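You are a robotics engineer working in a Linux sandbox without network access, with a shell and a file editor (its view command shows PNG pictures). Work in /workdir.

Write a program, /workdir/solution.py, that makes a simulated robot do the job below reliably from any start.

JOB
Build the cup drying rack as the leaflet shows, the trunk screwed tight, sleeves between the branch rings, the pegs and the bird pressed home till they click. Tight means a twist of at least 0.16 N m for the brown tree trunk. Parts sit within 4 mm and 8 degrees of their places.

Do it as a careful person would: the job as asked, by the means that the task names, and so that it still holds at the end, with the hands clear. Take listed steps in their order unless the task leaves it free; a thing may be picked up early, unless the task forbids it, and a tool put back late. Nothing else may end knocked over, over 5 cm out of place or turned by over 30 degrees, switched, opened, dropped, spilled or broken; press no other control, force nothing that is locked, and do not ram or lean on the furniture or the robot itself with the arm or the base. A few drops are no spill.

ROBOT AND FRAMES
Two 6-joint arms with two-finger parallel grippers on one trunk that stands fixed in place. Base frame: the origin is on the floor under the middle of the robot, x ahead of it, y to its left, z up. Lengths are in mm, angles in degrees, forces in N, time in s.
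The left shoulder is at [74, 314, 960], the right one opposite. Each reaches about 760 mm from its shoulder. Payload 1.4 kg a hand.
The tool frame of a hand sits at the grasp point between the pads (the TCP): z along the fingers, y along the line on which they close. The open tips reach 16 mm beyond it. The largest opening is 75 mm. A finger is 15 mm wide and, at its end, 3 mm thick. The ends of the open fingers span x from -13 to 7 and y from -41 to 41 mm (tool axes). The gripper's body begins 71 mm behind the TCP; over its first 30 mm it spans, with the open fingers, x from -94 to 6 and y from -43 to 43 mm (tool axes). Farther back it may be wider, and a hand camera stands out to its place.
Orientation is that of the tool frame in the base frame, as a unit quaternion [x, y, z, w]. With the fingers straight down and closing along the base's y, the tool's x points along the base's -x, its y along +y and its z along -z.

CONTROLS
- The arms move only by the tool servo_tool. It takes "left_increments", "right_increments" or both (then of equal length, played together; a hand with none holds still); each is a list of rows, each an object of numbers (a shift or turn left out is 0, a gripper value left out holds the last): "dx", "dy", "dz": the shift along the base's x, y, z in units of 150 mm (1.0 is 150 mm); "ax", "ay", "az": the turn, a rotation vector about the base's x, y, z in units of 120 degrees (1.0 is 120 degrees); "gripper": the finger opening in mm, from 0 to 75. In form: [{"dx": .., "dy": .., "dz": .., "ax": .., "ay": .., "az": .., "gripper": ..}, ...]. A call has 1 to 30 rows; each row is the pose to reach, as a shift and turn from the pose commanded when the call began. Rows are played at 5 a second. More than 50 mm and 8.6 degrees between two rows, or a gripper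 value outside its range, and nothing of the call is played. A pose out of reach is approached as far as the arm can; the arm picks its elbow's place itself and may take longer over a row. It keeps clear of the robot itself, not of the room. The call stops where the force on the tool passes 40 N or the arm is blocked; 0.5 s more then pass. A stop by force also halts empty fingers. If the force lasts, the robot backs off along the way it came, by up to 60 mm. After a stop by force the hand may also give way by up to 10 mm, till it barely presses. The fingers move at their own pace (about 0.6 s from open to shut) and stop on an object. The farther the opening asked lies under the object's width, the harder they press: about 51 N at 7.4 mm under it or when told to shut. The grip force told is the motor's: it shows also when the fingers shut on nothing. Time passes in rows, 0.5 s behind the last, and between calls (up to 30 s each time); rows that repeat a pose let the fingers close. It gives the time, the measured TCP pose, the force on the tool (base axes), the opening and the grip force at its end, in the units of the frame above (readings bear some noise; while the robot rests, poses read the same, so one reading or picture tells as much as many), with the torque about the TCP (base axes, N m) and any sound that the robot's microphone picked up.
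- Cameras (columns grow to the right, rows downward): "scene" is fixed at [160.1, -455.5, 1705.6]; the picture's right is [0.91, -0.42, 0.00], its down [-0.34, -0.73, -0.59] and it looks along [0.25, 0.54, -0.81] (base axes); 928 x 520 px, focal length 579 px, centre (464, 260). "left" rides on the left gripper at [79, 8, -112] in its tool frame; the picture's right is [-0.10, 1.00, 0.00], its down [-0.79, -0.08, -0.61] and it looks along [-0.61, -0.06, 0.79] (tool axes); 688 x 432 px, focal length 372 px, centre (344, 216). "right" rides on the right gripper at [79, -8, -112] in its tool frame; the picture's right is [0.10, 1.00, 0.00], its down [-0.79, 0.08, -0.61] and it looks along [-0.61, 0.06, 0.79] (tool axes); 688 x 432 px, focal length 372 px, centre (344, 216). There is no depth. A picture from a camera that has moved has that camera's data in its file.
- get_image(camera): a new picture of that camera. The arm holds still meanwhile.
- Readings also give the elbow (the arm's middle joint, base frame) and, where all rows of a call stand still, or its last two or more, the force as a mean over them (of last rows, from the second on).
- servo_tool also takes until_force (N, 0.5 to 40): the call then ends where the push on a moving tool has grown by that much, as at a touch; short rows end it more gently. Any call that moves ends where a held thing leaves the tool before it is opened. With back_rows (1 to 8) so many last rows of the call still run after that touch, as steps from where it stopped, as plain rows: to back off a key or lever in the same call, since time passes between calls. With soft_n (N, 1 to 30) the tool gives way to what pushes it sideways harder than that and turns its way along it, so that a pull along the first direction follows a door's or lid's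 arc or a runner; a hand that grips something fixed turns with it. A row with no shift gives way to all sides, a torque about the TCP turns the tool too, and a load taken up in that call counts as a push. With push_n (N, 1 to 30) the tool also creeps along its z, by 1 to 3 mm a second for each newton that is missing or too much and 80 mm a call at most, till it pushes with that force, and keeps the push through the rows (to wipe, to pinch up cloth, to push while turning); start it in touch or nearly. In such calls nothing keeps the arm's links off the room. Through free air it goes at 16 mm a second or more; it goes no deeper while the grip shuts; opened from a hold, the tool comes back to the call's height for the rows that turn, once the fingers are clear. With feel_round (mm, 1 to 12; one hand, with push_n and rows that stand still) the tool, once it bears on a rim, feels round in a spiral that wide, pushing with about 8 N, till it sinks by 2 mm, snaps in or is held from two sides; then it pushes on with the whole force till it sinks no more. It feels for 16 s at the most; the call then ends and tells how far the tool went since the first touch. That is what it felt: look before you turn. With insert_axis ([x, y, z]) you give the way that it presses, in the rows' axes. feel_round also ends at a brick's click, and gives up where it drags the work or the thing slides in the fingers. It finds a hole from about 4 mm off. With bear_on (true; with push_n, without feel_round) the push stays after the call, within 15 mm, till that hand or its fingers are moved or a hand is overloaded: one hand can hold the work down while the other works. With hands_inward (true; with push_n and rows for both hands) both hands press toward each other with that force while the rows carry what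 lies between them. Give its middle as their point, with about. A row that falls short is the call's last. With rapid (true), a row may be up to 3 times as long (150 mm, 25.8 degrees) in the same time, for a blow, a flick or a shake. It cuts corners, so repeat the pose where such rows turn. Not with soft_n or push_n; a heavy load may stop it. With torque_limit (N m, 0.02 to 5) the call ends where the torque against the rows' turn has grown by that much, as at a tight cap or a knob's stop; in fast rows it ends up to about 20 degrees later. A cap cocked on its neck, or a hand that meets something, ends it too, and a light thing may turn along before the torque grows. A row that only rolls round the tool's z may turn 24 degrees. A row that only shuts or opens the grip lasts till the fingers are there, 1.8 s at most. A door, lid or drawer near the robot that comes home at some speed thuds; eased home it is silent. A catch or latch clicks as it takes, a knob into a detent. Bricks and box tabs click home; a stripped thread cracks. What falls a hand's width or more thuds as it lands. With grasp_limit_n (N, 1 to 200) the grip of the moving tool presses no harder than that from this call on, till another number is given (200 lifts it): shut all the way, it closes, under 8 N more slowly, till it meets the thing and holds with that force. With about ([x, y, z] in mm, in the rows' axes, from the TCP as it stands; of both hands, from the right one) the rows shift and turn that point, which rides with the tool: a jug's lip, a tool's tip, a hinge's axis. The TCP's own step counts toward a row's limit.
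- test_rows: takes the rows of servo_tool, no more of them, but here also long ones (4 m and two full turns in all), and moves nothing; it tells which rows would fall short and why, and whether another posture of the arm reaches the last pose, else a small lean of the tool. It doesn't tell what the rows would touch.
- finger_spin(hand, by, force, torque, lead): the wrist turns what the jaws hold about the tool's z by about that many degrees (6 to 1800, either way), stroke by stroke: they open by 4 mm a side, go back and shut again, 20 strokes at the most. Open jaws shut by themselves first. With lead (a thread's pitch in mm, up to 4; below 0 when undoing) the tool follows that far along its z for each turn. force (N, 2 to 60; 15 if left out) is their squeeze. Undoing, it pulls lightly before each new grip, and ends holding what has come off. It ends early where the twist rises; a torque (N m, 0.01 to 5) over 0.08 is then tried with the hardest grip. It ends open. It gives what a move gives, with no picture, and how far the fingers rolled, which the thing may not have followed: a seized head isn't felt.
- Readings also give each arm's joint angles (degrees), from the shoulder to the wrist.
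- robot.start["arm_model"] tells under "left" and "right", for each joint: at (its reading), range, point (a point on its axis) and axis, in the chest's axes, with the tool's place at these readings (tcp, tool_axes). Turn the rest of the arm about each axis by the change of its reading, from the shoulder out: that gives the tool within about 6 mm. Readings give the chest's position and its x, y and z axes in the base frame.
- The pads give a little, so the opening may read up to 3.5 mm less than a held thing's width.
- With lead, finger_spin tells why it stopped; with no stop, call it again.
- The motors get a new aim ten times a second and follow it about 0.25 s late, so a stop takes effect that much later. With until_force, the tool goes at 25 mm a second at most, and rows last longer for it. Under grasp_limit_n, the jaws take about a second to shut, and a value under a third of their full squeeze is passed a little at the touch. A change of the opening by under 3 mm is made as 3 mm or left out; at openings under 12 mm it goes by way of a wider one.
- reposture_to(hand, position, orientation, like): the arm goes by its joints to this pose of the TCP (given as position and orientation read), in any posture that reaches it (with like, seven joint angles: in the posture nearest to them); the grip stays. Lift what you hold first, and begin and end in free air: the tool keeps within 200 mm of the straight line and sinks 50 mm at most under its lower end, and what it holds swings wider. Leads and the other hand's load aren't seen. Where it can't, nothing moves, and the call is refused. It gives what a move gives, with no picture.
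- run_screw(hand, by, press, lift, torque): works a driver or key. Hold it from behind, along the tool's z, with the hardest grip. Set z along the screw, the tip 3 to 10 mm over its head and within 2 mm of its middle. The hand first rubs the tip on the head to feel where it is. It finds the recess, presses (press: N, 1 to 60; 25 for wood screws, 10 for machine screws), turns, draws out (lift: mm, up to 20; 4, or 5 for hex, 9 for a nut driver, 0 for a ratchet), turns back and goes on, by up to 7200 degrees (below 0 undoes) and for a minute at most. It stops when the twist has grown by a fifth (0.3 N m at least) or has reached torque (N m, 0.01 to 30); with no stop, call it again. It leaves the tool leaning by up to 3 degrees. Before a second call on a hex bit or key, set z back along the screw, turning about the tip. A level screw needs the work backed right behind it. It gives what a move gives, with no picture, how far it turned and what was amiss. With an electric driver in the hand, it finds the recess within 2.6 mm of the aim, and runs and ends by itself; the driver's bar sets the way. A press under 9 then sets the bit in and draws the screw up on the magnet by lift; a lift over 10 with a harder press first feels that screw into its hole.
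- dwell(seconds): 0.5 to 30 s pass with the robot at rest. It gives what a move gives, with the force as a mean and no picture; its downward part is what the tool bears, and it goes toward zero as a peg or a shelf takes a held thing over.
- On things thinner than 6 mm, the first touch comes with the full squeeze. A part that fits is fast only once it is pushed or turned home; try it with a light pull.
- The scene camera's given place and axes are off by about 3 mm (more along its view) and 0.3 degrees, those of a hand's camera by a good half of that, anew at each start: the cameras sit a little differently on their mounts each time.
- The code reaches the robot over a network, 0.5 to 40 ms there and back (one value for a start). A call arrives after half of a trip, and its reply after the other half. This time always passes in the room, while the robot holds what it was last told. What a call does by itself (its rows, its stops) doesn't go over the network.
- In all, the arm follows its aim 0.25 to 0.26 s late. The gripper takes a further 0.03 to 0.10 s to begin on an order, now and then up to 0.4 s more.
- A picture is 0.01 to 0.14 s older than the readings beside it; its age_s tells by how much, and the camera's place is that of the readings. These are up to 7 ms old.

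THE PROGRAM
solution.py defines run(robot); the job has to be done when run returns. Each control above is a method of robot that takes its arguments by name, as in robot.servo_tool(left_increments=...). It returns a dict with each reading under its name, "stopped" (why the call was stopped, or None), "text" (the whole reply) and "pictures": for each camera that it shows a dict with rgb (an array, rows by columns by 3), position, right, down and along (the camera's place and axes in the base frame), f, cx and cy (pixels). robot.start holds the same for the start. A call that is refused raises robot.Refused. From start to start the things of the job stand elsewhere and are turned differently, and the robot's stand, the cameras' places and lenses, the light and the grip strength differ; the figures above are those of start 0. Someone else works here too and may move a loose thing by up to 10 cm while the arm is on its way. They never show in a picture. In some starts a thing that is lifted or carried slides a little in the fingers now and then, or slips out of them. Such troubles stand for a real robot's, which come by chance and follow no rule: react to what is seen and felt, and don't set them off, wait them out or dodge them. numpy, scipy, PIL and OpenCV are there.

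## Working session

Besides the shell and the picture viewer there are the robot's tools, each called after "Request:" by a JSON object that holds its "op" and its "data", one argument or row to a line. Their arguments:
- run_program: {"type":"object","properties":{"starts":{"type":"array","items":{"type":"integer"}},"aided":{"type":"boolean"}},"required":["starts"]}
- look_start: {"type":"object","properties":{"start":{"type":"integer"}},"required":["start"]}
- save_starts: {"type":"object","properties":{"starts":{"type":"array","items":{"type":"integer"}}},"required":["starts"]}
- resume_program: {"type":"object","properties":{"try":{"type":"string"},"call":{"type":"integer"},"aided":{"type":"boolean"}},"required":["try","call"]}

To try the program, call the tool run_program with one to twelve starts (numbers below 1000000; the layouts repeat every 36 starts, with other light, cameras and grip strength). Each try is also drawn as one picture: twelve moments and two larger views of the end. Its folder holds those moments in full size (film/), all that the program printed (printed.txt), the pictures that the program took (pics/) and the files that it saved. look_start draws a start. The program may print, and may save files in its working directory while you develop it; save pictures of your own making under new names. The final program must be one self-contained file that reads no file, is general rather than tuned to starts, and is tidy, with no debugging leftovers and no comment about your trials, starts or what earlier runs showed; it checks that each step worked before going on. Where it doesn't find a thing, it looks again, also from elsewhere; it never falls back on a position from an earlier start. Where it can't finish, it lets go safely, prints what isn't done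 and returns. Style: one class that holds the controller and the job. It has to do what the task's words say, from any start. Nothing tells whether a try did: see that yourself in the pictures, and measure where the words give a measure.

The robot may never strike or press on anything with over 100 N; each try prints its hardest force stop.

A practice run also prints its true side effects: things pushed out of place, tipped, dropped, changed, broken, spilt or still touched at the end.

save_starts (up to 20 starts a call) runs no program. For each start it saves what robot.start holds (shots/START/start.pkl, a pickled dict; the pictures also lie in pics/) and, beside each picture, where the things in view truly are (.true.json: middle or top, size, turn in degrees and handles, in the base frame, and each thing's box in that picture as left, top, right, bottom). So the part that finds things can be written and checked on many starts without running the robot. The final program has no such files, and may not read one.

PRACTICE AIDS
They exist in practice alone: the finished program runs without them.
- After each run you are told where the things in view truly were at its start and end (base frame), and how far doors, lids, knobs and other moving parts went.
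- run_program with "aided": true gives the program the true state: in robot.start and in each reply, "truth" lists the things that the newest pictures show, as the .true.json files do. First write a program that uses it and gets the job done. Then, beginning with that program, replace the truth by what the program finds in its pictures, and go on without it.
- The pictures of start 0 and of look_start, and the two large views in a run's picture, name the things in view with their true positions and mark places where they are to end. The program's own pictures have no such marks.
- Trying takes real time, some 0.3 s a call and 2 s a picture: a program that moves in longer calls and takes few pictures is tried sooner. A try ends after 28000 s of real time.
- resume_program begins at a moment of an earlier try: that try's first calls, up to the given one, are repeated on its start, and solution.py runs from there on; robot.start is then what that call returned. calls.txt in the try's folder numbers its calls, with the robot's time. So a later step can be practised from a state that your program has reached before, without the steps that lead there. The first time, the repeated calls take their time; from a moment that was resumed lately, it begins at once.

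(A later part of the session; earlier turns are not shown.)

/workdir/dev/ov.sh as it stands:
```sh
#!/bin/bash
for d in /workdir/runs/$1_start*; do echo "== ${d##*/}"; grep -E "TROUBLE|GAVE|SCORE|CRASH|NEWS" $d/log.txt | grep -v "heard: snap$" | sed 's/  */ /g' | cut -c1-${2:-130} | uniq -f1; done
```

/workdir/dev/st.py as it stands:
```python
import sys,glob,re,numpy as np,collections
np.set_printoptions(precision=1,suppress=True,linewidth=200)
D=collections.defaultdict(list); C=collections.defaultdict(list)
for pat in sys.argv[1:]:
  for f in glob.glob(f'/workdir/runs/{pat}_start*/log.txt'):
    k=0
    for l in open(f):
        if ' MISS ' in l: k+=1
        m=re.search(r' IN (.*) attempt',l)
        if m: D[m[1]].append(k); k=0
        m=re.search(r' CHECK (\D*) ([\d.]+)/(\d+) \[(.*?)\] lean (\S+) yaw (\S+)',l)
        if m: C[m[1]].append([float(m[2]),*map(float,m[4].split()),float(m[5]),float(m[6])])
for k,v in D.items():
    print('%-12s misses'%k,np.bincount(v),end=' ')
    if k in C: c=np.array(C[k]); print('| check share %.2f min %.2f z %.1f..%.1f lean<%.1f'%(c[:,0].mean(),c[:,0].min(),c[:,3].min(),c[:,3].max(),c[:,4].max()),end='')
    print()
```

Request:
{"op": "run_program", "data": {
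  "starts": [79,80,90,92,95,96,97,99,101,102,103,107],
  "aided": true
}}

```text
start 79: the program ran to its end; ended at 1371 s after 837 calls; force stops 0; side effects: none; picture: runs/047_start79/film.png
truly, at the start (base frame, mm): green rack base middle [409.0, 72.0, 763.0], turned 163.0 degrees; white plate hoop middle [363.0, 413.0, 784.0], turned -89.0 degrees; white plate hoop middle [364.0, 373.0, 784.0], turned -89.0 degrees; white plate hoop middle [364.0, 333.0, 784.0], turned -89.0 degrees; white plate hoop middle [365.0, 293.0, 784.0], turned -89.0 degrees; blue spoon holder middle [323.0, -121.0, 775.0], turned 83.0 degrees; large green branch ring middle [515.0, -158.0, 762.0], turned 83.0 degrees; brown trunk sleeve middle [357.0, -231.0, 759.0], turned 83.0 degrees; medium orange branch ring middle [414.0, -142.0, 762.0], turned 83.0 degrees; brown trunk sleeve middle [329.0, -301.0, 759.0], turned 13.0 degrees; small pink branch ring middle [424.0, -264.0, 762.0], turned 83.0 degrees; short yellow peg middle [483.0, 429.0, 780.0], turned 91.0 degrees; short yellow peg middle [484.0, 379.0, 780.0], turned 91.0 degrees; short yellow peg middle [484.0, 329.0, 780.0], turned 91.0 degrees; short yellow peg middle [485.0, 279.0, 780.0], turned 91.0 degrees; tall teal peg middle [533.0, 430.0, 803.0], turned 91.0 degrees
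truly, at the end (base frame, mm): green rack base middle [388.0, 78.0, 763.0], turned 58.0 degrees; white plate hoop middle [329.0, -17.0, 788.0], turned -122.0 degrees; white plate hoop middle [372.0, 51.0, 788.0], turned -123.0 degrees; white plate hoop middle [343.0, 6.0, 788.0], turned -122.0 degrees; white plate hoop middle [358.0, 29.0, 788.0], turned -122.0 degrees; blue spoon holder middle [435.0, 64.0, 779.0], turned 95.0 degrees; large green branch ring middle [366.0, 109.0, 858.0], turned 147.0 degrees; brown trunk sleeve middle [366.0, 109.0, 869.0], turned 125.0 degrees; medium orange branch ring middle [366.0, 109.0, 892.0], turned 148.0 degrees; brown trunk sleeve middle [366.0, 109.0, 903.0], turned -17.0 degrees; small pink branch ring middle [366.0, 109.0, 926.0], turned 148.0 degrees; short yellow peg middle [409.0, 147.0, 784.0], turned 35.0 degrees; short yellow peg middle [476.0, 105.0, 784.0], turned 60.0 degrees; short yellow peg middle [443.0, 126.0, 784.0], turned 74.0 degrees; tall teal peg middle [499.0, 140.0, 807.0], turned 57.0 degrees; tall teal peg middle [465.0, 162.0, 807.0], turned 61.0 degrees
[]
seated 20 calls 837 real 1370

start 80: the program ran to its end; ended at 1329 s after 800 calls; force stops 0; side effects: none; picture: runs/047_start80/film.png
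truly, at the start (base frame, mm): green rack base middle [488.0, 10.0, 763.0], turned -171.0 degrees; white plate hoop middle [394.0, 361.0, 784.0], turned -92.0 degrees; white plate hoop middle [393.0, 321.0, 784.0], turned -92.0 degrees; white plate hoop middle [391.0, 281.0, 784.0], turned -92.0 degrees; white plate hoop middle [390.0, 241.0, 784.0], turned -92.0 degrees; blue spoon holder middle [344.0, -188.0, 775.0], turned 90.0 degrees; large green branch ring middle [539.0, -201.0, 762.0], turned 90.0 degrees; brown trunk sleeve middle [392.0, -292.0, 759.0], turned 90.0 degrees; medium orange branch ring middle [437.0, -197.0, 762.0], turned 90.0 degrees; brown trunk sleeve middle [382.0, -335.0, 759.0], turned 10.0 degrees; small pink branch ring middle [462.0, -317.0, 762.0], turned 90.0 degrees; short yellow peg middle [515.0, 372.0, 780.0], turned 88.0 degrees; short yellow peg middle [513.0, 322.0, 780.0], turned 88.0 degrees; short yellow peg middle [511.0, 272.0, 780.0], turned 88.0 degrees; short yellow peg middle [510.0, 222.0, 780.0], turned 88.0 degrees; tall teal peg middle [565.0, 370.0, 803.0], turned 88.0 degrees
truly, at the end (base frame, mm): green rack base middle [378.0, 32.0, 763.0], turned 43.0 degrees; white plate hoop middle [336.0, -8.0, 788.0], turned -137.0 degrees; white plate hoop middle [356.0, 10.0, 788.0], turned -138.0 degrees; white plate hoop middle [316.0, -26.0, 788.0], turned -137.0 degrees; white plate hoop middle [296.0, -45.0, 788.0], turned -137.0 degrees; blue spoon holder middle [421.0, 5.0, 779.0], turned 94.0 degrees; large green branch ring middle [363.0, 67.0, 858.0], turned 133.0 degrees; brown trunk sleeve middle [364.0, 67.0, 869.0], turned 93.0 degrees; medium orange branch ring middle [364.0, 67.0, 892.0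], turned 133.0 degrees; brown trunk sleeve middle [364.0, 67.0, 903.0], turned 64.0 degrees; small pink branch ring middle [364.0, 67.0, 926.0], turned 133.0 degrees; short yellow peg middle [470.0, 35.0, 784.0], turned 45.0 degrees; short yellow peg middle [443.0, 65.0, 784.0], turned 57.0 degrees; short yellow peg middle [416.0, 94.0, 784.0], turned 26.0 degrees; tall teal peg middle [501.0, 64.0, 807.0], turned 51.0 degrees; tall teal peg middle [474.0, 93.0, 807.0], turned 56.0 degrees
[]
seated 20 calls 800 real 1446

start 90: the program ran to its end; ended at 1280 s after 754 calls; force stops 0; side effects: none; picture: runs/047_start90/film.png
truly, at the start (base frame, mm): green rack base middle [459.0, 76.0, 763.0], turned -32.0 degrees; white plate hoop middle [414.0, 437.0, 784.0], turned -98.0 degrees; white plate hoop middle [408.0, 397.0, 784.0], turned -98.0 degrees; blue spoon holder middle [357.0, -136.0, 775.0], turned 88.0 degrees; large green branch ring middle [551.0, -160.0, 762.0], turned 88.0 degrees; brown trunk sleeve middle [400.0, -243.0, 759.0], turned 88.0 degrees; medium orange branch ring middle [450.0, -150.0, 762.0], turned 88.0 degrees; brown trunk sleeve middle [397.0, -298.0, 759.0], turned 88.0 degrees; small pink branch ring middle [484.0, -277.0, 762.0], turned -44.0 degrees; short yellow peg middle [534.0, 436.0, 780.0], turned 82.0 degrees; short yellow peg middle [528.0, 386.0, 780.0], turned 82.0 degrees; short yellow peg middle [521.0, 337.0, 780.0], turned 82.0 degrees; short yellow peg middle [514.0, 287.0, 780.0], turned 82.0 degrees; tall teal peg middle [584.0, 429.0, 803.0], turned 82.0 degrees; tall teal peg middle [577.0, 379.0, 803.0], turned 82.0 degrees; tall teal peg middle [571.0, 330.0, 803.0],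 turned 82.0 degrees
truly, at the end (base frame, mm): green rack base middle [397.0, 84.0, 763.0], turned 50.0 degrees; white plate hoop middle [325.0, -2.0, 788.0], turned -130.0 degrees; white plate hoop middle [342.0, 18.0, 788.0], turned -130.0 degrees; white plate hoop middle [360.0, 39.0, 788.0], turned -130.0 degrees; white plate hoop middle [377.0, 60.0, 788.0], turned -130.0 degrees; blue spoon holder middle [442.0, 63.0, 779.0], turned 102.0 degrees; large green branch ring middle [379.0, 118.0, 858.0], turned 140.0 degrees; brown trunk sleeve middle [379.0, 118.0, 869.0], turned 132.0 degrees; medium orange branch ring middle [379.0, 118.0, 892.0], turned 140.0 degrees; brown trunk sleeve middle [379.0, 117.0, 903.0], turned 147.0 degrees; short yellow peg middle [457.0, 124.0, 785.0], turned 47.0 degrees; short yellow peg middle [488.0, 99.0, 784.0], turned 52.0 degrees; short yellow peg middle [427.0, 150.0, 784.0], turned 31.0 degrees; tall teal peg middle [484.0, 156.0, 807.0], turned 49.0 degrees; tall teal peg middle [515.0, 131.0, 807.0], turned 52.0 degrees; tall teal peg middle [423.0, 208.0, 807.0], turned 58.0 degrees
[]
seated 20 calls 754 real 1267

start 92: the program ran to its end; ended at 1284 s after 786 calls; force stops 0; side effects: none; picture: runs/047_start92/film.png
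truly, at the start (base frame, mm): green rack base middle [424.0, 4.0, 763.0], turned 7.0 degrees; white plate hoop middle [334.0, 365.0, 784.0], turned -92.0 degrees; white plate hoop middle [333.0, 325.0, 784.0], turned -92.0 degrees; white plate hoop middle [331.0, 285.0, 784.0], turned -92.0 degrees; white plate hoop middle [329.0, 245.0, 784.0], turned -92.0 degrees; blue spoon holder middle [316.0, -177.0, 775.0], turned 86.0 degrees; large green branch ring middle [509.0, -205.0, 762.0], turned 86.0 degrees; brown trunk sleeve middle [356.0, -285.0, 759.0], turned 86.0 degrees; medium orange branch ring middle [408.0, -193.0, 762.0], turned 86.0 degrees; brown trunk sleeve middle [352.0, -340.0, 759.0], turned 86.0 degrees; small pink branch ring middle [424.0, -314.0, 762.0], turned 86.0 degrees; short yellow peg middle [455.0, 375.0, 780.0], turned 88.0 degrees; short yellow peg middle [453.0, 325.0, 780.0], turned 88.0 degrees; short yellow peg middle [451.0, 275.0, 780.0], turned 88.0 degrees; short yellow peg middle [449.0, 225.0, 780.0], turned 88.0 degrees; tall teal peg middle [505.0, 373.0, 803.0], turned 88.0 degrees
truly, at the end (base frame, mm): green rack base middle [394.0, 26.0, 763.0], turned 39.0 degrees; white plate hoop middle [307.0, -45.0, 788.0], turned -141.0 degrees; white plate hoop middle [370.0, 6.0, 788.0], turned -141.0 degrees; white plate hoop middle [349.0, -11.0, 788.0], turned -141.0 degrees; white plate hoop middle [328.0, -28.0, 788.0], turned -141.0 degrees; blue spoon holder middle [434.0, -3.0, 779.0], turned 103.0 degrees; large green branch ring middle [382.0, 62.0, 858.0], turned 129.0 degrees; brown trunk sleeve middle [383.0, 62.0, 869.0], turned 131.0 degrees; medium orange branch ring middle [382.0, 62.0, 892.0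], turned 130.0 degrees; brown trunk sleeve middle [382.0, 62.0, 903.0], turned 142.0 degrees; short yellow peg middle [436.0, 85.0, 784.0], turned 17.0 degrees; short yellow peg middle [486.0, 23.0, 784.0], turned 47.0 degrees; short yellow peg middle [461.0, 54.0, 784.0], turned 60.0 degrees; short yellow peg middle [410.0, 116.0, 784.0], turned 72.0 degrees; tall teal peg middle [443.0, 143.0, 807.0], turned 75.0 degrees; brown tree trunk middle [382.0, 62.0, 852.0], turned 137.0 degrees
[]
seated 20 calls 786 real 1281

start 95: the program ran to its end; ended at 1290 s after 766 calls; force stops 0; side effects: none; picture: runs/047_start95/film.png
truly, at the start (base frame, mm): green rack base middle [415.0, -17.0, 763.0], turned -168.0 degrees; white plate hoop middle [356.0, 310.0, 784.0], turned -90.0 degrees; white plate hoop middle [356.0, 270.0, 784.0], turned -90.0 degrees; white plate hoop middle [356.0, 230.0, 784.0], turned -90.0 degrees; white plate hoop middle [356.0, 190.0, 784.0], turned -90.0 degrees; blue spoon holder middle [308.0, -216.0, 775.0], turned 88.0 degrees; large green branch ring middle [502.0, -237.0, 762.0], turned 88.0 degrees; brown trunk sleeve middle [352.0, -322.0, 759.0], turned 88.0 degrees; medium orange branch ring middle [400.0, -229.0, 762.0], turned 88.0 degrees; brown trunk sleeve middle [350.0, -377.0, 759.0], turned 88.0 degrees; small pink branch ring middle [421.0, -349.0, 762.0], turned 88.0 degrees; short yellow peg middle [476.0, 325.0, 780.0], turned 90.0 degrees; short yellow peg middle [476.0, 275.0, 780.0], turned 90.0 degrees; short yellow peg middle [476.0, 225.0, 780.0], turned 90.0 degrees; short yellow peg middle [476.0, 175.0, 780.0], turned 90.0 degrees; tall teal peg middle [526.0, 325.0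, 803.0], turned 90.0 degrees
truly, at the end (base frame, mm): green rack base middle [390.0, -13.0, 763.0], turned 47.0 degrees; white plate hoop middle [368.0, -36.0, 788.0], turned -134.0 degrees; white plate hoop middle [350.0, -56.0, 788.0], turned -134.0 degrees; white plate hoop middle [331.0, -75.0, 788.0], turned -134.0 degrees; white plate hoop middle [313.0, -95.0, 788.0], turned -133.0 degrees; blue spoon holder middle [433.0, -36.0, 779.0], turned 104.0 degrees; large green branch ring middle [373.0, 22.0, 858.0], turned 137.0 degrees; brown trunk sleeve middle [374.0, 21.0, 869.0], turned 139.0 degrees; medium orange branch ring middle [373.0, 22.0, 892.0], turned 136.0 degrees; brown trunk sleeve middle [373.0, 21.0, 903.0], turned -160.0 degrees; short yellow peg middle [482.0, -4.0, 784.0], turned 48.0 degrees; short yellow peg middle [452.0, 24.0, 784.0], turned 72.0 degrees; brown tree trunk middle [373.0, 22.0, 852.0], turned 145.0 degrees; red bird middle [376.0, 24.0, 946.0], turned 47.0 degrees; black tray middle [410.0, -294.0, 754.0], turned -92.0 degrees; purple tray middle [422.0, 255.0, 753.0], turned -90.0 degrees
[]
seated 20 calls 766 real 1335

start 96: the program ran to its end; ended at 1300 s after 782 calls; force stops 0; side effects: none; picture: runs/047_start96/film.png
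truly, at the start (base frame, mm): green rack base middle [447.0, -28.0, 763.0], turned -100.0 degrees; white plate hoop middle [351.0, 309.0, 784.0], turned -90.0 degrees; white plate hoop middle [351.0, 269.0, 784.0], turned -90.0 degrees; white plate hoop middle [351.0, 229.0, 784.0], turned -90.0 degrees; white plate hoop middle [352.0, 189.0, 784.0], turned -90.0 degrees; blue spoon holder middle [325.0, -242.0, 775.0], turned 92.0 degrees; large green branch ring middle [520.0, -252.0, 762.0], turned 92.0 degrees; brown trunk sleeve middle [375.0, -346.0, 759.0], turned 92.0 degrees; medium orange branch ring middle [418.0, -249.0, 762.0], turned 92.0 degrees; brown trunk sleeve middle [373.0, -386.0, 759.0], turned 90.0 degrees; small pink branch ring middle [445.0, -369.0, 762.0], turned 92.0 degrees; short yellow peg middle [471.0, 325.0, 780.0], turned 90.0 degrees; short yellow peg middle [471.0, 275.0, 780.0], turned 90.0 degrees; short yellow peg middle [471.0, 225.0, 780.0], turned 90.0 degrees; short yellow peg middle [472.0, 175.0, 780.0], turned 90.0 degrees; tall teal peg middle [521.0, 325.0, 803.0], turned 90.0 degrees
truly, at the end (base frame, mm): green rack base middle [383.0, -25.0, 763.0], turned 36.0 degrees; white plate hoop middle [358.0, -43.0, 788.0], turned -145.0 degrees; white plate hoop middle [338.0, -57.0, 788.0], turned -144.0 degrees; white plate hoop middle [317.0, -73.0, 788.0], turned -144.0 degrees; white plate hoop middle [293.0, -89.0, 789.0], turned -144.0 degrees; blue spoon holder middle [421.0, -56.0, 779.0], turned 116.0 degrees; large green branch ring middle [374.0, 12.0, 858.0], turned 126.0 degrees; brown trunk sleeve middle [374.0, 12.0, 903.0], turned 150.0 degrees; medium orange branch ring middle [374.0, 12.0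, 892.0], turned 126.0 degrees; brown trunk sleeve middle [374.0, 12.0, 869.0], turned -170.0 degrees; small pink branch ring middle [374.0, 12.0, 926.0], turned 125.0 degrees; short yellow peg middle [452.0, -1.0, 784.0], turned 44.0 degrees; short yellow peg middle [428.0, 32.0, 784.0], turned 31.0 degrees; short yellow peg middle [475.0, -33.0, 784.0], turned 66.0 degrees; tall teal peg middle [463.0, 56.0, 807.0], turned 49.0 degrees; tall teal peg middle [439.0, 89.0, 807.0], turned 56.0 degrees
[]
seated 20 calls 782 real 1324

start 97: the program ran to its end; ended at 1220 s after 717 calls; force stops 0; side effects: none; picture: runs/047_start97/film.png
truly, at the start (base frame, mm): green rack base middle [443.0, -37.0, 763.0], turned -175.0 degrees; white plate hoop middle [384.0, 302.0, 784.0], turned -88.0 degrees; white plate hoop middle [385.0, 262.0, 784.0], turned -88.0 degrees; white plate hoop middle [386.0, 222.0, 784.0], turned -88.0 degrees; white plate hoop middle [388.0, 182.0, 784.0], turned -88.0 degrees; blue spoon holder middle [349.0, -219.0, 775.0], turned 92.0 degrees; large green branch ring middle [544.0, -227.0, 762.0], turned 92.0 degrees; brown trunk sleeve middle [400.0, -322.0, 759.0], turned 92.0 degrees; medium orange branch ring middle [442.0, -226.0, 762.0], turned 92.0 degrees; brown trunk sleeve middle [387.0, -392.0, 759.0], turned 148.0 degrees; small pink branch ring middle [470.0, -345.0, 762.0], turned 92.0 degrees; short yellow peg middle [503.0, 321.0, 780.0], turned 92.0 degrees; short yellow peg middle [505.0, 271.0, 780.0], turned 92.0 degrees; short yellow peg middle [506.0, 221.0, 780.0], turned 92.0 degrees; short yellow peg middle [508.0, 171.0, 780.0], turned 92.0 degrees; tall teal peg middle [553.0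, 322.0, 803.0], turned 92.0 degrees
truly, at the end (base frame, mm): green rack base middle [389.0, -21.0, 763.0], turned 46.0 degrees; white plate hoop middle [368.0, -44.0, 788.0], turned -134.0 degrees; white plate hoop middle [349.0, -63.0, 788.0], turned -134.0 degrees; white plate hoop middle [331.0, -83.0, 788.0], turned -134.0 degrees; white plate hoop middle [312.0, -102.0, 788.0], turned -134.0 degrees; blue spoon holder middle [433.0, -44.0, 779.0], turned 115.0 degrees; large green branch ring middle [373.0, 14.0, 858.0], turned 136.0 degrees; brown trunk sleeve middle [373.0, 14.0, 869.0], turned 144.0 degrees; medium orange branch ring middle [373.0, 13.0, 892.0], turned 136.0 degrees; brown trunk sleeve middle [373.0, 14.0, 903.0], turned 111.0 degrees; small pink branch ring middle [373.0, 14.0, 926.0], turned 136.0 degrees; short yellow peg middle [481.0, -12.0, 784.0], turned 46.0 degrees; short yellow peg middle [394.0, 71.0, 784.0], turned 63.0 degrees; short yellow peg middle [452.0, 16.0, 784.0], turned 64.0 degrees; short yellow peg middle [423.0, 43.0, 784.0], turned 43.0 degrees; tall teal peg middle [452.0, 74.0, 807.0], turned 56.0 degrees
[]
seated 20 calls 717 real 1247

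start 99: the program ran to its end; ended at 1263 s after 760 calls; force stops 0; side effects: none; picture: runs/047_start99/film.png
truly, at the start (base frame, mm): green rack base middle [400.0, 26.0, 763.0], turned -98.0 degrees; white plate hoop middle [356.0, 382.0, 784.0], turned -97.0 degrees; white plate hoop middle [351.0, 342.0, 784.0], turned -97.0 degrees; white plate hoop middle [347.0, 303.0, 784.0], turned -97.0 degrees; white plate hoop middle [342.0, 263.0, 784.0], turned -97.0 degrees; blue spoon holder middle [314.0, -180.0, 775.0], turned 88.0 degrees; large green branch ring middle [508.0, -203.0, 762.0], turned 88.0 degrees; brown trunk sleeve middle [356.0, -287.0, 759.0], turned 88.0 degrees; medium orange branch ring middle [406.0, -194.0, 762.0], turned 88.0 degrees; brown trunk sleeve middle [338.0, -350.0, 759.0], turned 131.0 degrees; small pink branch ring middle [425.0, -315.0, 762.0], turned 88.0 degrees; short yellow peg middle [477.0, 383.0, 780.0], turned 83.0 degrees; short yellow peg middle [471.0, 333.0, 780.0], turned 83.0 degrees; short yellow peg middle [465.0, 283.0, 780.0], turned 83.0 degrees; short yellow peg middle [459.0, 234.0, 780.0], turned 83.0 degrees; tall teal peg middle [527.0, 377.0, 803.0], turned 83.0 degrees
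truly, at the end (base frame, mm): green rack base middle [386.0, 35.0, 763.0], turned 42.0 degrees; white plate hoop middle [303.0, -40.0, 788.0], turned -138.0 degrees; white plate hoop middle [363.0, 14.0, 788.0], turned -138.0 degrees; white plate hoop middle [323.0, -22.0, 788.0], turned -138.0 degrees; white plate hoop middle [343.0, -4.0, 788.0], turned -138.0 degrees; blue spoon holder middle [429.0, 8.0, 779.0], turned 102.0 degrees; large green branch ring middle [372.0, 72.0, 858.0], turned 132.0 degrees; medium orange branch ring middle [372.0, 71.0, 892.0], turned 133.0 degrees; brown trunk sleeve middle [372.0, 71.0, 903.0], turned -87.0 degrees; small pink branch ring middle [373.0, 71.0, 926.0], turned 134.0 degrees; short yellow peg middle [451.0, 68.0, 784.0], turned 40.0 degrees; short yellow peg middle [478.0, 38.0, 784.0], turned 51.0 degrees; tall teal peg middle [428.0, 155.0, 807.0], turned 48.0 degrees; tall teal peg middle [482.0, 96.0, 807.0], turned 52.0 degrees; tall teal peg middle [509.0, 67.0, 807.0], turned 58.0 degrees; tall teal peg middle [455.0, 126.0, 807.0], turned 69.0 degrees
[]
seated 20 calls 760 real 1332

start 101: the program ran to its end; ended at 1282 s after 763 calls; force stops 0; side effects: none; picture: runs/047_start101/film.png
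truly, at the start (base frame, mm): green rack base middle [366.0, 93.0, 763.0], turned 7.0 degrees; white plate hoop middle [306.0, 410.0, 784.0], turned -90.0 degrees; white plate hoop middle [306.0, 370.0, 784.0], turned -90.0 degrees; white plate hoop middle [306.0, 330.0, 784.0], turned -90.0 degrees; white plate hoop middle [306.0, 290.0, 784.0], turned -90.0 degrees; blue spoon holder middle [260.0, -114.0, 775.0], turned 95.0 degrees; large green branch ring middle [456.0, -112.0, 762.0], turned 95.0 degrees; brown trunk sleeve middle [327.0, -227.0, 759.0], turned 154.0 degrees; medium orange branch ring middle [354.0, -116.0, 762.0], turned 95.0 degrees; brown trunk sleeve middle [321.0, -270.0, 759.0], turned 95.0 degrees; small pink branch ring middle [388.0, -234.0, 762.0], turned 95.0 degrees; short yellow peg middle [426.0, 425.0, 780.0], turned 90.0 degrees; short yellow peg middle [426.0, 375.0, 780.0], turned 90.0 degrees; short yellow peg middle [426.0, 325.0, 780.0], turned 90.0 degrees; short yellow peg middle [426.0, 275.0, 780.0], turned 90.0 degrees; tall teal peg middle [476.0, 425.0, 803.0], turned 90.0 degrees
truly, at the end (base frame, mm): green rack base middle [372.0, 89.0, 763.0], turned 47.0 degrees; white plate hoop middle [296.0, 7.0, 788.0], turned -133.0 degrees; white plate hoop middle [314.0, 27.0, 788.0], turned -133.0 degrees; white plate hoop middle [333.0, 46.0, 788.0], turned -133.0 degrees; white plate hoop middle [351.0, 66.0, 788.0], turned -134.0 degrees; blue spoon holder middle [416.0, 66.0, 779.0], turned 97.0 degrees; large green branch ring middle [356.0, 124.0, 858.0], turned 137.0 degrees; brown trunk sleeve middle [356.0, 124.0, 869.0], turned 164.0 degrees; medium orange branch ring middle [356.0, 123.0, 892.0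], turned 137.0 degrees; brown trunk sleeve middle [356.0, 124.0, 903.0], turned 146.0 degrees; small pink branch ring middle [356.0, 123.0, 926.0], turned 137.0 degrees; short yellow peg middle [377.0, 181.0, 784.0], turned 65.0 degrees; short yellow peg middle [435.0, 126.0, 784.0], turned 61.0 degrees; short yellow peg middle [464.0, 99.0, 784.0], turned 62.0 degrees; brown tree trunk middle [356.0, 123.0, 852.0], turned 145.0 degrees; red bird middle [358.0, 126.0, 946.0], turned 47.0 degrees
[]
seated 20 calls 763 real 1403

start 102: the program ran to its end; ended at 1210 s after 724 calls; force stops 0; side effects: none; picture: runs/047_start102/film.png
truly, at the start (base frame, mm): green rack base middle [437.0, 6.0, 763.0], turned 7.0 degrees; white plate hoop middle [344.0, 342.0, 784.0], turned -87.0 degrees; white plate hoop middle [347.0, 302.0, 784.0], turned -87.0 degrees; white plate hoop middle [349.0, 263.0, 784.0], turned -87.0 degrees; white plate hoop middle [351.0, 223.0, 784.0], turned -87.0 degrees; blue spoon holder middle [316.0, -195.0, 775.0], turned 90.0 degrees; large green branch ring middle [521.0, -227.0, 762.0], turned -119.0 degrees; brown trunk sleeve middle [363.0, -300.0, 759.0], turned 90.0 degrees; medium orange branch ring middle [409.0, -205.0, 762.0], turned 90.0 degrees; brown trunk sleeve middle [363.0, -355.0, 759.0], turned 90.0 degrees; small pink branch ring middle [433.0, -325.0, 762.0], turned 90.0 degrees; short yellow peg middle [463.0, 364.0, 780.0], turned 93.0 degrees; short yellow peg middle [466.0, 314.0, 780.0], turned 93.0 degrees; short yellow peg middle [469.0, 264.0, 780.0], turned 93.0 degrees; short yellow peg middle [471.0, 214.0, 780.0], turned 93.0 degrees; tall teal peg middle [513.0,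 366.0, 803.0], turned 93.0 degrees
truly, at the end (base frame, mm): green rack base middle [382.0, 13.0, 763.0], turned 41.0 degrees; white plate hoop middle [338.0, -26.0, 788.0], turned -139.0 degrees; white plate hoop middle [358.0, -8.0, 788.0], turned -139.0 degrees; white plate hoop middle [318.0, -43.0, 788.0], turned -139.0 degrees; white plate hoop middle [298.0, -61.0, 788.0], turned -139.0 degrees; blue spoon holder middle [423.0, -14.0, 779.0], turned 106.0 degrees; large green branch ring middle [369.0, 49.0, 858.0], turned -49.0 degrees; medium orange branch ring middle [369.0, 49.0, 892.0], turned 131.0 degrees; small pink branch ring middle [369.0, 48.0, 926.0], turned 131.0 degrees; short yellow peg middle [474.0, 13.0, 784.0], turned 47.0 degrees; short yellow peg middle [422.0, 74.0, 784.0], turned 28.0 degrees; short yellow peg middle [448.0, 43.0, 784.0], turned 66.0 degrees; short yellow peg middle [395.0, 104.0, 784.0], turned 69.0 degrees; tall teal peg middle [480.0, 71.0, 807.0], turned 52.0 degrees; tall teal peg middle [427.0, 131.0, 807.0], turned 64.0 degrees; tall teal peg middle [453.0, 101.0, 807.0], turned 76.0 degrees
[]
seated 20 calls 724 real 1223

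start 103: the program ran to its end; ended at 1337 s after 790 calls; force stops 0; side effects: none; picture: runs/047_start103/film.png
truly, at the start (base frame, mm): green rack base middle [437.0, 54.0, 763.0], turned -8.0 degrees; white plate hoop middle [345.0, 417.0, 784.0], turned -94.0 degrees; white plate hoop middle [342.0, 377.0, 784.0], turned -94.0 degrees; white plate hoop middle [340.0, 337.0, 784.0], turned -94.0 degrees; white plate hoop middle [337.0, 297.0, 784.0], turned -94.0 degrees; blue spoon holder middle [329.0, -119.0, 775.0], turned 89.0 degrees; large green branch ring middle [523.0, -139.0, 762.0], turned 89.0 degrees; brown trunk sleeve middle [373.0, -225.0, 759.0], turned 89.0 degrees; medium orange branch ring middle [421.0, -131.0, 762.0], turned 89.0 degrees; brown trunk sleeve middle [372.0, -280.0, 759.0], turned 89.0 degrees; small pink branch ring middle [442.0, -252.0, 762.0], turned 89.0 degrees; short yellow peg middle [466.0, 424.0, 780.0], turned 86.0 degrees; short yellow peg middle [462.0, 374.0, 780.0], turned 86.0 degrees; short yellow peg middle [459.0, 324.0, 780.0], turned 86.0 degrees; short yellow peg middle [456.0, 274.0, 780.0], turned 86.0 degrees; tall teal peg middle [516.0, 421.0, 803.0], turned 86.0 degrees
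truly, at the end (base frame, mm): green rack base middle [402.0, 85.0, 763.0], turned 49.0 degrees; white plate hoop middle [343.0, 19.0, 788.0], turned -131.0 degrees; white plate hoop middle [342.0, 379.0, 784.0], turned -93.0 degrees; white plate hoop middle [364.0, 41.0, 788.0], turned -131.0 degrees; white plate hoop middle [382.0, 62.0, 788.0], turned -131.0 degrees; blue spoon holder middle [446.0, 64.0, 779.0], turned 98.0 degrees; large green branch ring middle [384.0, 119.0, 858.0], turned 138.0 degrees; brown trunk sleeve middle [384.0, 119.0, 869.0], turned 127.0 degrees; medium orange branch ring middle [384.0, 119.0, 892.0], turned 138.0 degrees; brown trunk sleeve middle [384.0, 119.0, 903.0], turned 148.0 degrees; small pink branch ring middle [384.0, 119.0, 926.0], turned 138.0 degrees; short yellow peg middle [463.0, 124.0, 784.0], turned 46.0 degrees; short yellow peg middle [403.0, 177.0, 784.0], turned 57.0 degrees; short yellow peg middle [493.0, 98.0, 784.0], turned 54.0 degrees; short yellow peg middle [433.0, 151.0, 784.0], turned 39.0 degrees; tall teal peg middle [491.0, 156.0, 807.0], turned 52.0 degrees
GAVE UP 12 a pose is out of the left arm's reach
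[]
seated 20 calls 790 real 1429

start 107: the program ran to its end; ended at 1387 s after 858 calls; force stops 0; side effects: none; picture: runs/047_start107/film.png
truly, at the start (base frame, mm): green rack base middle [369.0, 56.0, 763.0], turned -89.0 degrees; white plate hoop middle [368.0, 434.0, 784.0], turned -97.0 degrees; white plate hoop middle [363.0, 394.0, 784.0], turned -97.0 degrees; white plate hoop middle [358.0, 354.0, 784.0], turned -97.0 degrees; white plate hoop middle [354.0, 314.0, 784.0], turned -97.0 degrees; blue spoon holder middle [316.0, -145.0, 775.0], turned 90.0 degrees; large green branch ring middle [511.0, -160.0, 762.0], turned 90.0 degrees; brown trunk sleeve middle [363.0, -250.0, 759.0], turned 90.0 degrees; medium orange branch ring middle [409.0, -155.0, 762.0], turned 90.0 degrees; brown trunk sleeve middle [363.0, -305.0, 759.0], turned 90.0 degrees; small pink branch ring middle [433.0, -275.0, 762.0], turned 90.0 degrees; short yellow peg middle [489.0, 434.0, 780.0], turned 83.0 degrees; short yellow peg middle [483.0, 384.0, 780.0], turned 83.0 degrees; short yellow peg middle [477.0, 335.0, 780.0], turned 83.0 degrees; short yellow peg middle [471.0, 285.0, 780.0], turned 83.0 degrees; tall teal peg middle [539.0, 428.0, 803.0], turned 83.0 degrees
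truly, at the end (base frame, mm): green rack base middle [368.0, 73.0, 763.0], turned 48.0 degrees; white plate hoop middle [294.0, -11.0, 788.0], turned -131.0 degrees; white plate hoop middle [311.0, 10.0, 788.0], turned -131.0 degrees; white plate hoop middle [329.0, 30.0, 788.0], turned -132.0 degrees; white plate hoop middle [347.0, 50.0, 788.0], turned -132.0 degrees; blue spoon holder middle [413.0, 51.0, 779.0], turned 104.0 degrees; large green branch ring middle [351.0, 108.0, 858.0], turned 138.0 degrees; medium orange branch ring middle [351.0, 108.0, 892.0], turned 138.0 degrees; brown trunk sleeve middle [351.0, 108.0, 903.0], turned 144.0 degrees; short yellow peg middle [429.0, 112.0, 785.0], turned 49.0 degrees; short yellow peg middle [459.0, 86.0, 784.0], turned 55.0 degrees; brown tree trunk middle [350.0, 108.0, 852.0], turned 145.0 degrees; red bird middle [353.0, 110.0, 946.0], turned 50.0 degrees; purple tray middle [426.0, 367.0, 753.0], turned -97.0 degrees; black tray middle [421.0, -220.0, 754.0], turned -90.0 degrees
[]
seated 20 calls 858 real 1435
```

```bash
cd /workdir; dev/ov.sh 047; python3 dev/st.py 047; grep -n "CHECKPOINT step 12" runs/047_start103/log.txt; awk '/CHECKPOINT step 12/,/CHECKPOINT step 13/' runs/047_start103/log.txt | cut -c1-200 | head -60
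```

```text
== 047_start101
 83 TROUBLE a pose is out of the right arm's reach
 763 SCORE 16 ok [] g0 o0 p0
== 047_start102
 724 SCORE 16 ok [] g0 o0 p0
== 047_start103
 556 TROUBLE a pose is out of the left arm's reach
 573 GAVE UP 12
 790 SCORE 16 BAD ['hoop [-4, 1, 0] y0 t6', 'hoop [214, 238, -4] y38 t0'] g-1 o-1 p-1
== 047_start107
 820 NEWS stopped in row 5 (right hand): the arm was blocked; the commanded pose is now the measured one
 858 SCORE 16 ok [] g0 o0 p0
== 047_start79
 837 SCORE 16 ok [] g-1 o0 p0
== 047_start80
 583 TROUBLE the holder was not where it had been
 800 SCORE 16 ok [] g0 o0 p0
== 047_start90
 754 SCORE 16 ok [] g0 o0 p-1
== 047_start92
 658 NEWS right hand out of reach, approached as far as the arm can: row 1 (row 1: the arm can't take that pose from this posture;
 658 TROUBLE the right arm stopped short (out of reach)
 786 SCORE 17 BAD ['trunk [-153, -402, 8] y0 t2'] g0 o1 p0
== 047_start95
 766 SCORE 16 ok [] g0 o-1 p-1
== 047_start96
 782 SCORE 16 BAD ['hoop [3, 1, 0] y0 t6', 'hoop [3, 0, 0] y0 t6'] g0 o0 p-1
== 047_start97
 717 SCORE 16 ok [] g0 o0 p0
== 047_start99
 760 SCORE 16 ok [] g0 o1 p2
trunk        misses [9 1 1 1] | check share 0.88 min 0.66 z -3.0..0.9 lean<2.8
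yellow peg   misses [44  4] | check share 0.89 min 0.81 z -2.5..1.2 lean<4.3
teal peg     misses [43  4  1] | check share 0.91 min 0.80 z -3.8..-1.3 lean<4.6
hoop         misses [43  3  0  1] | check share 0.95 min 0.85 z -0.3..1.1 lean<4.5
holder       misses [12] | check share 0.69 min 0.65 z 0.1..0.6 lean<1.0
green ring   misses [11  0  1] | check share 0.90 min 0.87 z -0.8..1.8 lean<0.7
sleeve       misses [24] | check share 0.75 min 0.66 z -0.9..0.6 lean<1.6
orange ring  misses [12] | check share 0.90 min 0.89 z -1.2..-0.7 lean<0.3
pink ring    misses [10  0  2] | check share 0.86 min 0.82 z -0.5..0.9 lean<0.6
bird         misses [11  1] | check share 0.86 min 0.06 z 0.1..1.3 lean<1.4
260: 556 CHECKPOINT step 12 t=1051
 556 CHECKPOINT step 12 t=1051
 556 plan hoop [642. 345. 745.] worth -3.4 margin -3.0
 556 take hoop [642. 345. 745.] tilt 25 z 64 [ 5. 71. 32. 52.  2.  4.]
 556 TROUBLE a pose is out of the left arm's reach
 556 CHECKPOINT trouble t=1052
 561 search base 1.00 134 [399.75  92.81 764.9    0.33   0.    49.58]
 561 gap 7.314109952679644
 561 base off [-8.75 -4.81  0.  ] 3.868609808161807
 561 plan hoop [642. 345. 745.] worth -3.4 margin -3.0
 561 take hoop [642. 345. 745.] tilt 25 z 64 [ 5. 71. 32. 52.  2.  4.]
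 561 TROUBLE a pose is out of the left arm's reach
 561 CHECKPOINT trouble t=1057
 565 search base 1.00 137 [400.74  91.54 765.01   0.11  -0.07  49.69]
 565 gap 7.314109952679644
 565 base off [-9.74 -3.54  0.  ] 3.752259729257986
 565 plan hoop [642. 345. 745.] worth -3.4 margin -3.0
 565 take hoop [642. 345. 745.] tilt 25 z 64 [ 5. 71. 32. 52.  2.  4.]
 565 TROUBLE a pose is out of the left arm's reach
 565 CHECKPOINT trouble t=1062
 569 search base 0.99 136 [399.51  89.21 765.05   0.11  -0.08  49.37]
 569 gap 7.314109952679644
 569 base off [-8.51 -1.21  0.  ] 4.077482581684649
 569 plan hoop [642. 345. 745.] worth -3.4 margin -3.0
 569 take hoop [642. 345. 745.] tilt 25 z 64 [ 5. 71. 32. 52.  2.  4.]
 569 TROUBLE a pose is out of the left arm's reach
 569 CHECKPOINT trouble t=1067
 573 search base 0.99 134 [399.46  89.24 764.72   0.17  -0.22  49.42]
 573 gap 7.314109952679644
 573 base off [-8.46 -1.24  0.  ] 4.023632089357875
 573 plan hoop [642. 345. 745.] worth -3.4 margin -3.0
 573 take hoop [642. 345. 745.] tilt 25 z 64 [ 5. 71. 32. 52.  2.  4.]
 573 TROUBLE a pose is out of the left arm's reach
 573 CHECKPOINT trouble t=1072
 573 GAVE UP 12
 573 CHECKPOINT step 13 t=1072
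```

```bash
cd /workdir; grep -E "FOUND|tray" runs/047_start103/log.txt | cut -c1-700; ls runs/047_start103/o00*.jpg | head -30; echo; grep -n -B12 -A25 "NEWS stopped" runs/047_start107/log.txt | cut -c1-220
```

```text
  24 tray 0.53 [ 429. -196.    0.]
  26 tray 0.64 [ 429. -196.    0.]
  28 tray 0.75 [ 429. -196.    0.]
  31 tray 0.22 [399. 362.  -3.]
  33 tray 0.28 [399. 362.  -3.]
  35 tray 0.30 [399. 359.  -3.]
  37 tray 0.37 [396. 362.  -3.]
  39 tray 0.41 [396. 362.  -3.]
  41 tray 0.42 [396. 362.  -3.]
  41 FOUND 20 [('sle', 373, -279, 1.0), ('pin', 443, -250, 0.97), ('bir', 309, -213, 1.03), ('hol', 327, -119, 0.87), ('tru', 538, -272, 0.81), ('gre', 519, -133, 0.81), ('sle', 372, -222, 1.0), ('ora', 418, -127, 0.94), ('tea', 508, 432, 0.95), ('tea', 503, 328, 0.9), ('hoo', 333, 342, 0.76), ('yel', 452, 385, 1.0), ('yel', 449, 335, 0.92), ('tea', 501, 382, 1.0), ('hoo', 335, 426, 0.37), ('yel', 451, 283, 0.92), ('tea', 501, 280, 0.95), ('hoo', 333, 305, 0.78), ('yel', 454, 434, 0.98), ('hoo', 642, 345, 0.51)]
runs/047_start103/o0003.jpg
runs/047_start103/o0014.jpg
runs/047_start103/o0024.jpg
runs/047_start103/o0026.jpg
runs/047_start103/o0028.jpg
runs/047_start103/o0031.jpg
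runs/047_start103/o0033.jpg
runs/047_start103/o0035.jpg
runs/047_start103/o0037.jpg
runs/047_start103/o0039.jpg
runs/047_start103/o0041.jpg
runs/047_start103/o0053.jpg
runs/047_start103/o0056.jpg
runs/047_start103/o0063.jpg
runs/047_start103/o0065.jpg
runs/047_start103/o0069.jpg
runs/047_start103/o0073.jpg
runs/047_start103/o0078.jpg

384- 783 take bird [ 332. -244.  749.] tilt 30 z 20 [ 21.  25. 128.  35.  29. 107.]
385- 786   seen 0.91/111 [ 1.3  2.6 -1.1 -0.  -0.4 -1. ]
386- 789   grip 21.4 off [-0.8  0.6 -0.6  0.4 -0.1  0.1] moved [ 0.3 -0.5  0.7]
387- 792   lifted held 0.95/52 by [-0.5  1.7 -0.3  0.1  0.   2. ] sw 0.0
388- 792   enter margin 4.7 [ 50.  41.  55.  57. -15. -28.]
389- 795     at [  8.6  26.8 210.2] lean 3.1 held 0.95/53 by [ 0.2  0.1  0.  -0.1 -0.   0. ] sw -0.3 base 0.00/0 tru 0.00/0 gre 0.00/0 sle 0.00/0 ora 0.92/122 sle 0.86/19 pin 0.87/246 by [ 2.5  4.3  1.3 -0.2  0.7  0. ]
390- 799     at [ 17.8  36.3 188.9] lean 1.4 held 0.95/53 by [ 0.1  0.  -0.1  0.1 -0.   0.1] sw -0.3 base 0.00/0 tru 0.00/0 gre 0.85/22 sle 0.00/0 ora 0.97/171 sle 0.92/34 pin 0.75/203 by [-3.7 -2.4  0.3 -0.2 -0.5  0.3]
391- 812       lined up in 13 [0.1 0.3 0.4] from 3.7 [[1.0, nan, nan], [-0.1, nan, nan], [0.0, -0.1, nan], [0.2, -0.0, nan], [1.6, -0.1, nan], [0.2, -0.2, nan], [0.4, nan, nan], [1.0, -0.1, nan], [0.1, 0.1, nan], [0.8, n
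392- 813     at [ 13.8  35.9 188.2] lean 2.5 held 0.95/53 by [0. 0. 0. 0. 0. 0.] sw -0.3 base 0.00/0 tru 0.00/0 gre 0.91/53 sle 0.00/0 ora 0.97/171 sle 0.86/31 pin 0.88/229 by [ 0.9  0.3  0.3  0.1 -0.3 -0.3]
393- 813       lined up in 0 [0.2 0.3 0.1] from 0.4 []
394- 814       dropped [ 13.3  36.4 165.5]
395- 817     at [ 13.2  35.7 163.9] lean 6.3 held 0.93/51 by [-0.1 -0.1 -0.  -0.2 -0.1 -0. ] sw -0.1 base 1.00/26 tru 0.00/0 gre 0.96/180 sle 1.00/19 ora 0.96/231 sle 0.75/30 pin 0.88/186 by [-0.4 -2.5 -0.5 -0.2  0.1 -0.
396: 820 NEWS stopped in row 5 (right hand): the arm was blocked; the commanded pose is now the measured one
397- 820 STOP lead [ 0.  10.2  7.8  3.   4.4 -0.7] [5.2, 4.8, 5.7]
398- 820   MISS bird attempt (0, 0) []
399- 824     at [  0.1  35.7 180.4] lean 4.4 held 0.96/53 by [ 0.2 -0.  -0.  -0.2 -0.1  0.1] sw -0.2 base 0.00/0 tru 0.00/0 gre 0.95/158 sle 1.00/18 ora 0.94/212 sle 0.79/27 pin 0.93/202 by [-0.7 -0.8 -0.9  0.2 -0.2 -0.2
400- 828     at [ -3.9  34.9 168.2] lean 5.5 held 0.89/50 by [-0.1  0.   0.   0.   0.  -0. ] sw -0.2 base 1.00/19 tru 0.50/6 gre 0.97/184 sle 0.95/18 ora 0.94/207 sle 0.84/31 pin 0.97/142 by [-0.1  0.3  0.   0.  -0.1 -0.
401- 832     at [ 10.8  33.5 186.6] lean 2.1 held 0.93/52 by [-0.   0.1  0.   0.3  0.1 -0. ] sw -0.3 base 0.00/0 tru 0.00/0 gre 0.91/90 sle 0.00/0 ora 0.95/186 sle 0.80/28 pin 0.87/214 by [-0.1  0.3  0.2 -0.1 -0.   0.1]
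402- 842       lined up in 10 [0.3 0.6 0.1] from 4.3 [[1.0, 0.3, nan], [0.8, 0.4, nan], [0.7, nan, nan], [1.0, 0.1, nan], [0.4, nan, nan], [0.6, 0.2, nan], [0.3, 0.0, nan], [0.4, 0.2, nan], [0.3, nan, nan], [-0.0, -0.2, 
403- 843     at [ 13.9  35.9 186.6] lean 1.3 held 0.95/53 by [ 0. -0.  0. -0.  0.  0.] sw -0.3 base 0.00/0 tru 0.00/0 gre 0.93/54 sle 0.00/0 ora 0.95/173 sle 0.81/30 pin 0.82/215 by [-0.4 -0.4 -0.1 -0.1  0.  -0. ]
404- 843       lined up in 0 [0.2 0.3 0.1] from 0.4 []
405- 844       dropped [ 12.4  36.4 165.6]
406- 847     at [ 13.1  35.7 163.8] lean 4.4 held 0.91/51 by [-0.  -0.2 -0.  -0.2 -0.1 -0. ] sw -0.1 base 1.00/23 tru 0.00/0 gre 0.95/182 sle 1.00/20 ora 0.94/233 sle 0.70/28 pin 0.93/191 by [-2.7 -3.6 -1.1 -0.5  0.5  0.
407- 848 NEWS heard: snap
408- 850   IN bird attempt (0, 0) []
409- 853   CHECK bird 0.06/5 [ 0.1 -0.   1.2] lean 0.1 yaw -0.0 click True base 0.07/4 tru 0.12/3 gre 0.02/5 sle 0.15/8 ora 0.07/16 sle 0.00/0 pin 0.08/12 by [0. 0. 0. 0. 0. 0.]
410- 856   CHECK bird 0.91/59 [0.  0.1 0.2] lean 0.4 yaw 1.9 click True base 1.00/43 tru 0.40/19 gre 0.92/160 sle 1.00/16 ora 0.95/127 sle 0.53/10 pin 0.90/110 by [-0.3 -1.2 -0.7  0.1  0.3  0.3]
411- 856 CHECKPOINT end t=1432
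412- 858 SCORE 16 ok [] g0 o0 p0
```

```bash
cd /workdir; grep -n -B6 -A12 "NEWS right hand out" runs/047_start92/log.txt | cut -c1-420; echo; grep -B8 -A6 "TROUBLE" runs/047_start101/log.txt | cut -c1-220; grep -B6 -A16 "TROUBLE" runs/047_start80/log.txt | cut -c1-220
```

```text
324- 650   IN sleeve attempt (0.3, 0) []
325- 652     lowered to [13.5 37.2 95. ] want 96.0 [6.4, 5.5, 1.4]
326- 656   CHECK sleeve 0.75/80 [ 0.2 -0.3 -0.5] lean 0.5 yaw -0.1 click False base 1.00/32 tru 0.87/97 gre 0.95/272 by [-0.4  0.7  1.   0.3 -0.2 -0.1]
327- 656 CHECKPOINT step 16 t=1085
328- 656 plan orange ring [ 410. -185.  748.] worth 17.1 margin 9.2
329- 656 take orange ring [ 410. -185.  748.] tilt 25 z 20 [ 20.  27. 125.   4.   9.  20.]
330: 658 NEWS right hand out of reach, approached as far as the arm can: row 1 (row 1: the arm can't take that pose from this posture; short by 0.0 mm and 3.0 degrees)
331- 658 STOP lead [-0.3 -1.1  1.  -1.8  1.   0.9] [-0.1, 0.0, 0.6]
332- 658 TROUBLE the right arm stopped short (out of reach)
333- 658 CHECKPOINT trouble t=1088
334- 664 search base 1.00 81 [391.05  36.22 764.47   0.     0.34  40.98]
335- 664 plan orange ring [ 410. -185.  748.] worth 17.1 margin 9.2
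336- 664 take orange ring [ 410. -185.  748.] tilt 25 z 20 [ 20.  27. 125.   4.   9.  20.]
337- 666   seen 0.99/302 [ 6.  -0.2 -0.5 -0.3 -0.2 -0.6]
338- 669   grip 26.5 off [ 1.2  0.4 -0.8 -0.2 -0.1 -0.2] moved [-0.  -0.4  0.2]
339- 672   lifted held 0.93/202 by [-0.1  0.3  0.6  0.4  3.8 -0.7] sw -0.2
340- 672   enter margin 9.0 [50. 31. 73. 48.  5.  7.]
341- 674     at [ 11.4  38.  193.5] lean 0.8 held 0.94/208 by [-0.1 -0.   0.1 -0.   0.1 -0. ] sw -0.6 base 0.94/15 tru 0.91/67 gre 0.90/131 sle 0.64/49 by [ 3.1 -1.1  2.7  0.2 -0.1 -0.2]
342- 678     at [ 15.4  39.1 182.8] lean 0.4 held 0.95/210 by [ 0.   0.  -0.   0.1  0.  -0.1] sw -0.6 base 0.84/16 tru 0.98/60 gre 0.92/141 sle 0.64/53 by [-0.5 -3.8 -0.9 -0.1 -0.  -0.5]

  63     at [15.7 39.2 24.3] lean 0.5 held 0.74/105 w0.74 by [ 0.1  0.2 -0.   0.1 -0.  -0. ] sw -0.7 base 1.00/195 by [ 1.  -2.9  0.8 -0.2 -0.  -0.2]
  73       lined up in 10 [-0.6 -0.3 -0.1] from 3.1 [[-0.6, -0.2, -0.3], [0.6, -0.0, -0.2], [0.1, nan, nan], [0.4, -0.1, nan], [0.2, -0.1, -0.1], [0.3, -0.1, nan], [-0.9, -0.0, nan], [-0.1, nan, nan], [-0.2, nan, nan], [
  74     at [16.2 35.7 21.8] lean 0.4 held 0.76/104 by [-0.2  0.5  0.   0.3  0.2  0. ] sw -0.7 base 1.00/195 by [0.1 0.7 0.1 0.1 0.  0.1]
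  76       lined up in 2 [ 0.1 -0.5  0.1] from 0.7 [[-0.3, -0.1, nan], [-0.0, 0.0, nan]]
  77       dropped [12.7 36.7 12.5]
  80     at [22.5 38.1  6.9] lean 7.5 held 0.53/70 w0.86 SLID by [17.6  2.8  2.3  1.7 -9.4  1. ] sw -0.2 base 1.00/210 by [-0.6  0.6 -1.5 -0.   0.2  0. ]
  82     at [22.3 38.1  6.8] lean 7.4 held 0.81/83 by [-0.1  0.  -0.1  0.   0.2  0.1] sw -0.2 base 1.00/210 by [-0.6 -0.4 -0.6 -0.1  0.2  0.1]
  82   MISS trunk attempt (0.3, 0) []
  83 TROUBLE a pose is out of the right arm's reach
  83 CHECKPOINT trouble t=265
  86 search base 1.00 229 [390.42  83.59 766.09  -0.1   -0.09  48.51]
  86 gap 0.43361199885919177
  86 base off [-2.42  6.41  0.  ] 5.142695812058321
  90   set down [357.7  50.7 767.6] [360.6  49.9 765. ]
  91 plan trunk [358.  51. 765.] worth 16.4 margin 1.5
 572 plan holder [ 355. -189.  748.] worth 18.6 margin 11.4
 572 take holder [ 355. -189.  748.] tilt 10 z 43 [ 21.  24. 121.  25.   0.   1.]
 575   seen 0.00/0 [-0. -0.  0.  0.  0. -0.]
 579 tray 0.68 [ 453. -262.    1.]
 581 tray 0.84 [ 456. -262.    1.]
 583 tray 0.90 [ 456. -259.    2.]
 583 TROUBLE the holder was not where it had been
 583 CHECKPOINT trouble t=1083
 587 search base 1.00 135 [390.43  38.93 765.89  -0.07  -0.06  44.01]
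 587 gap 11.117127090680526
 587 base off [ 0.57 -8.93  0.  ] 3.8443755758226814
 587 plan holder [ 371. -237.  749.] worth 18.6 margin 11.5
 587 take holder [ 371. -237.  749.] tilt 10 z 43 [ 11.  24. 121.  25.   0.   1.]
 589   seen 1.00/176 [ 2.1 -0.5 -1.3 -0.2 -0.9  0. ]
 592   grip 38.5 off [-1.3 -0.3 -0.  -0.2  0.   0.4] moved [ 0.  -0.2  0.5]
 595   lifted held 0.97/133 by [ 0.1  0.6 -0.4  0.1 -0.2  0.1] sw 0.4
 595   enter margin 11.1 [40. 58. 57. 56. -0.  1.]
 597     at [ 16.8 -44.6  28.2] lean 0.4 held 0.94/129 by [ 0.1 -0.  -0.2 -0.1  0.1 -0.2] sw 0.3 base 1.00/53 by [-0.7  0.1  1.1 -0.1 -0.2  0. ]
 601     at [ 19.  -48.    5.8] lean 12.8 held 0.75/103 w0.75 by [-0.2 -0.2  0.1 -0.2  0.2  0.4] sw 0.0 base 0.98/51 by [-0.2 -1.6  0.2 -0.1 -0.3 -0.4]
 601       lined up in 0 [ 0.2 -0.3 -0.5] from 0.4 []
 602       dropped [ 15.  -48.   -3.1]
 606     at [ 14.2 -48.4 -12. ] lean 0.6 held 0.70/45 by [-0.3  0.1  0.2  0.1 -0.1 -0.4] sw 0.3 base 0.97/34 by [-0.9  0.2 -1.2  0.1 -0.   0.1]
 606   IN holder attempt (0, 0) []
```

```bash
cd /workdir; python3 -c "
import cv2,numpy as np
ims=[cv2.imread('runs/047_start103/o%04d.jpg'%n) for n in (31,33,35,37,39,41)]
cv2.imwrite('z.png',np.vstack([np.hstack(ims[0:2]),np.hstack(ims[2:4]),np.hstack(ims[4:6])]))"; awk '/take hoop/,/grip/' runs/047_start103/log.txt | cut -c1-160 | head -12
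```

```text
 468 take hoop [333. 305. 749.] tilt 5 z 64 [  1.  17. 125.  33.   0.   4.]
 471   seen 0.67/153 [ 2.1  1.8  0.3  0.3 -0.1  0.7]
 475   grip 11.1 off [ 0.4 -1.3  0.8  0.1  0.1  0.2] moved [0.1 0.1 0.2]
 495 take hoop [333. 342. 749.] tilt 10 z 64 [  8.  14. 129.  27.   2.  11.]
 495 route 4 lack -4 gap 40 [ 9. 18.] tried 30
 499   seen 0.76/173 [ 3.5 -0.  -0.6  0.1 -0.1  0.9]
 502   grip 11.1 off [ 0.5 -1.2 -0.3  0.1 -0.2  0.2] moved [0.1 0.  0.3]
 525 take hoop [335. 426. 749.] tilt 10 z 64 [ 23.  18. 123.  30.   4.  26.]
 528   seen 0.73/167 [ 0.7 -2.2  1.  -0.2 -0.3  0.9]
 531   grip 11.1 off [ 0.4 -0.9  0.3  0.1 -0.  -0.1] moved [0.1 0.2 0.1]
 556 take hoop [642. 345. 745.] tilt 25 z 64 [ 5. 71. 32. 52.  2.  4.]
 556 TROUBLE a pose is out of the left arm's reach
```

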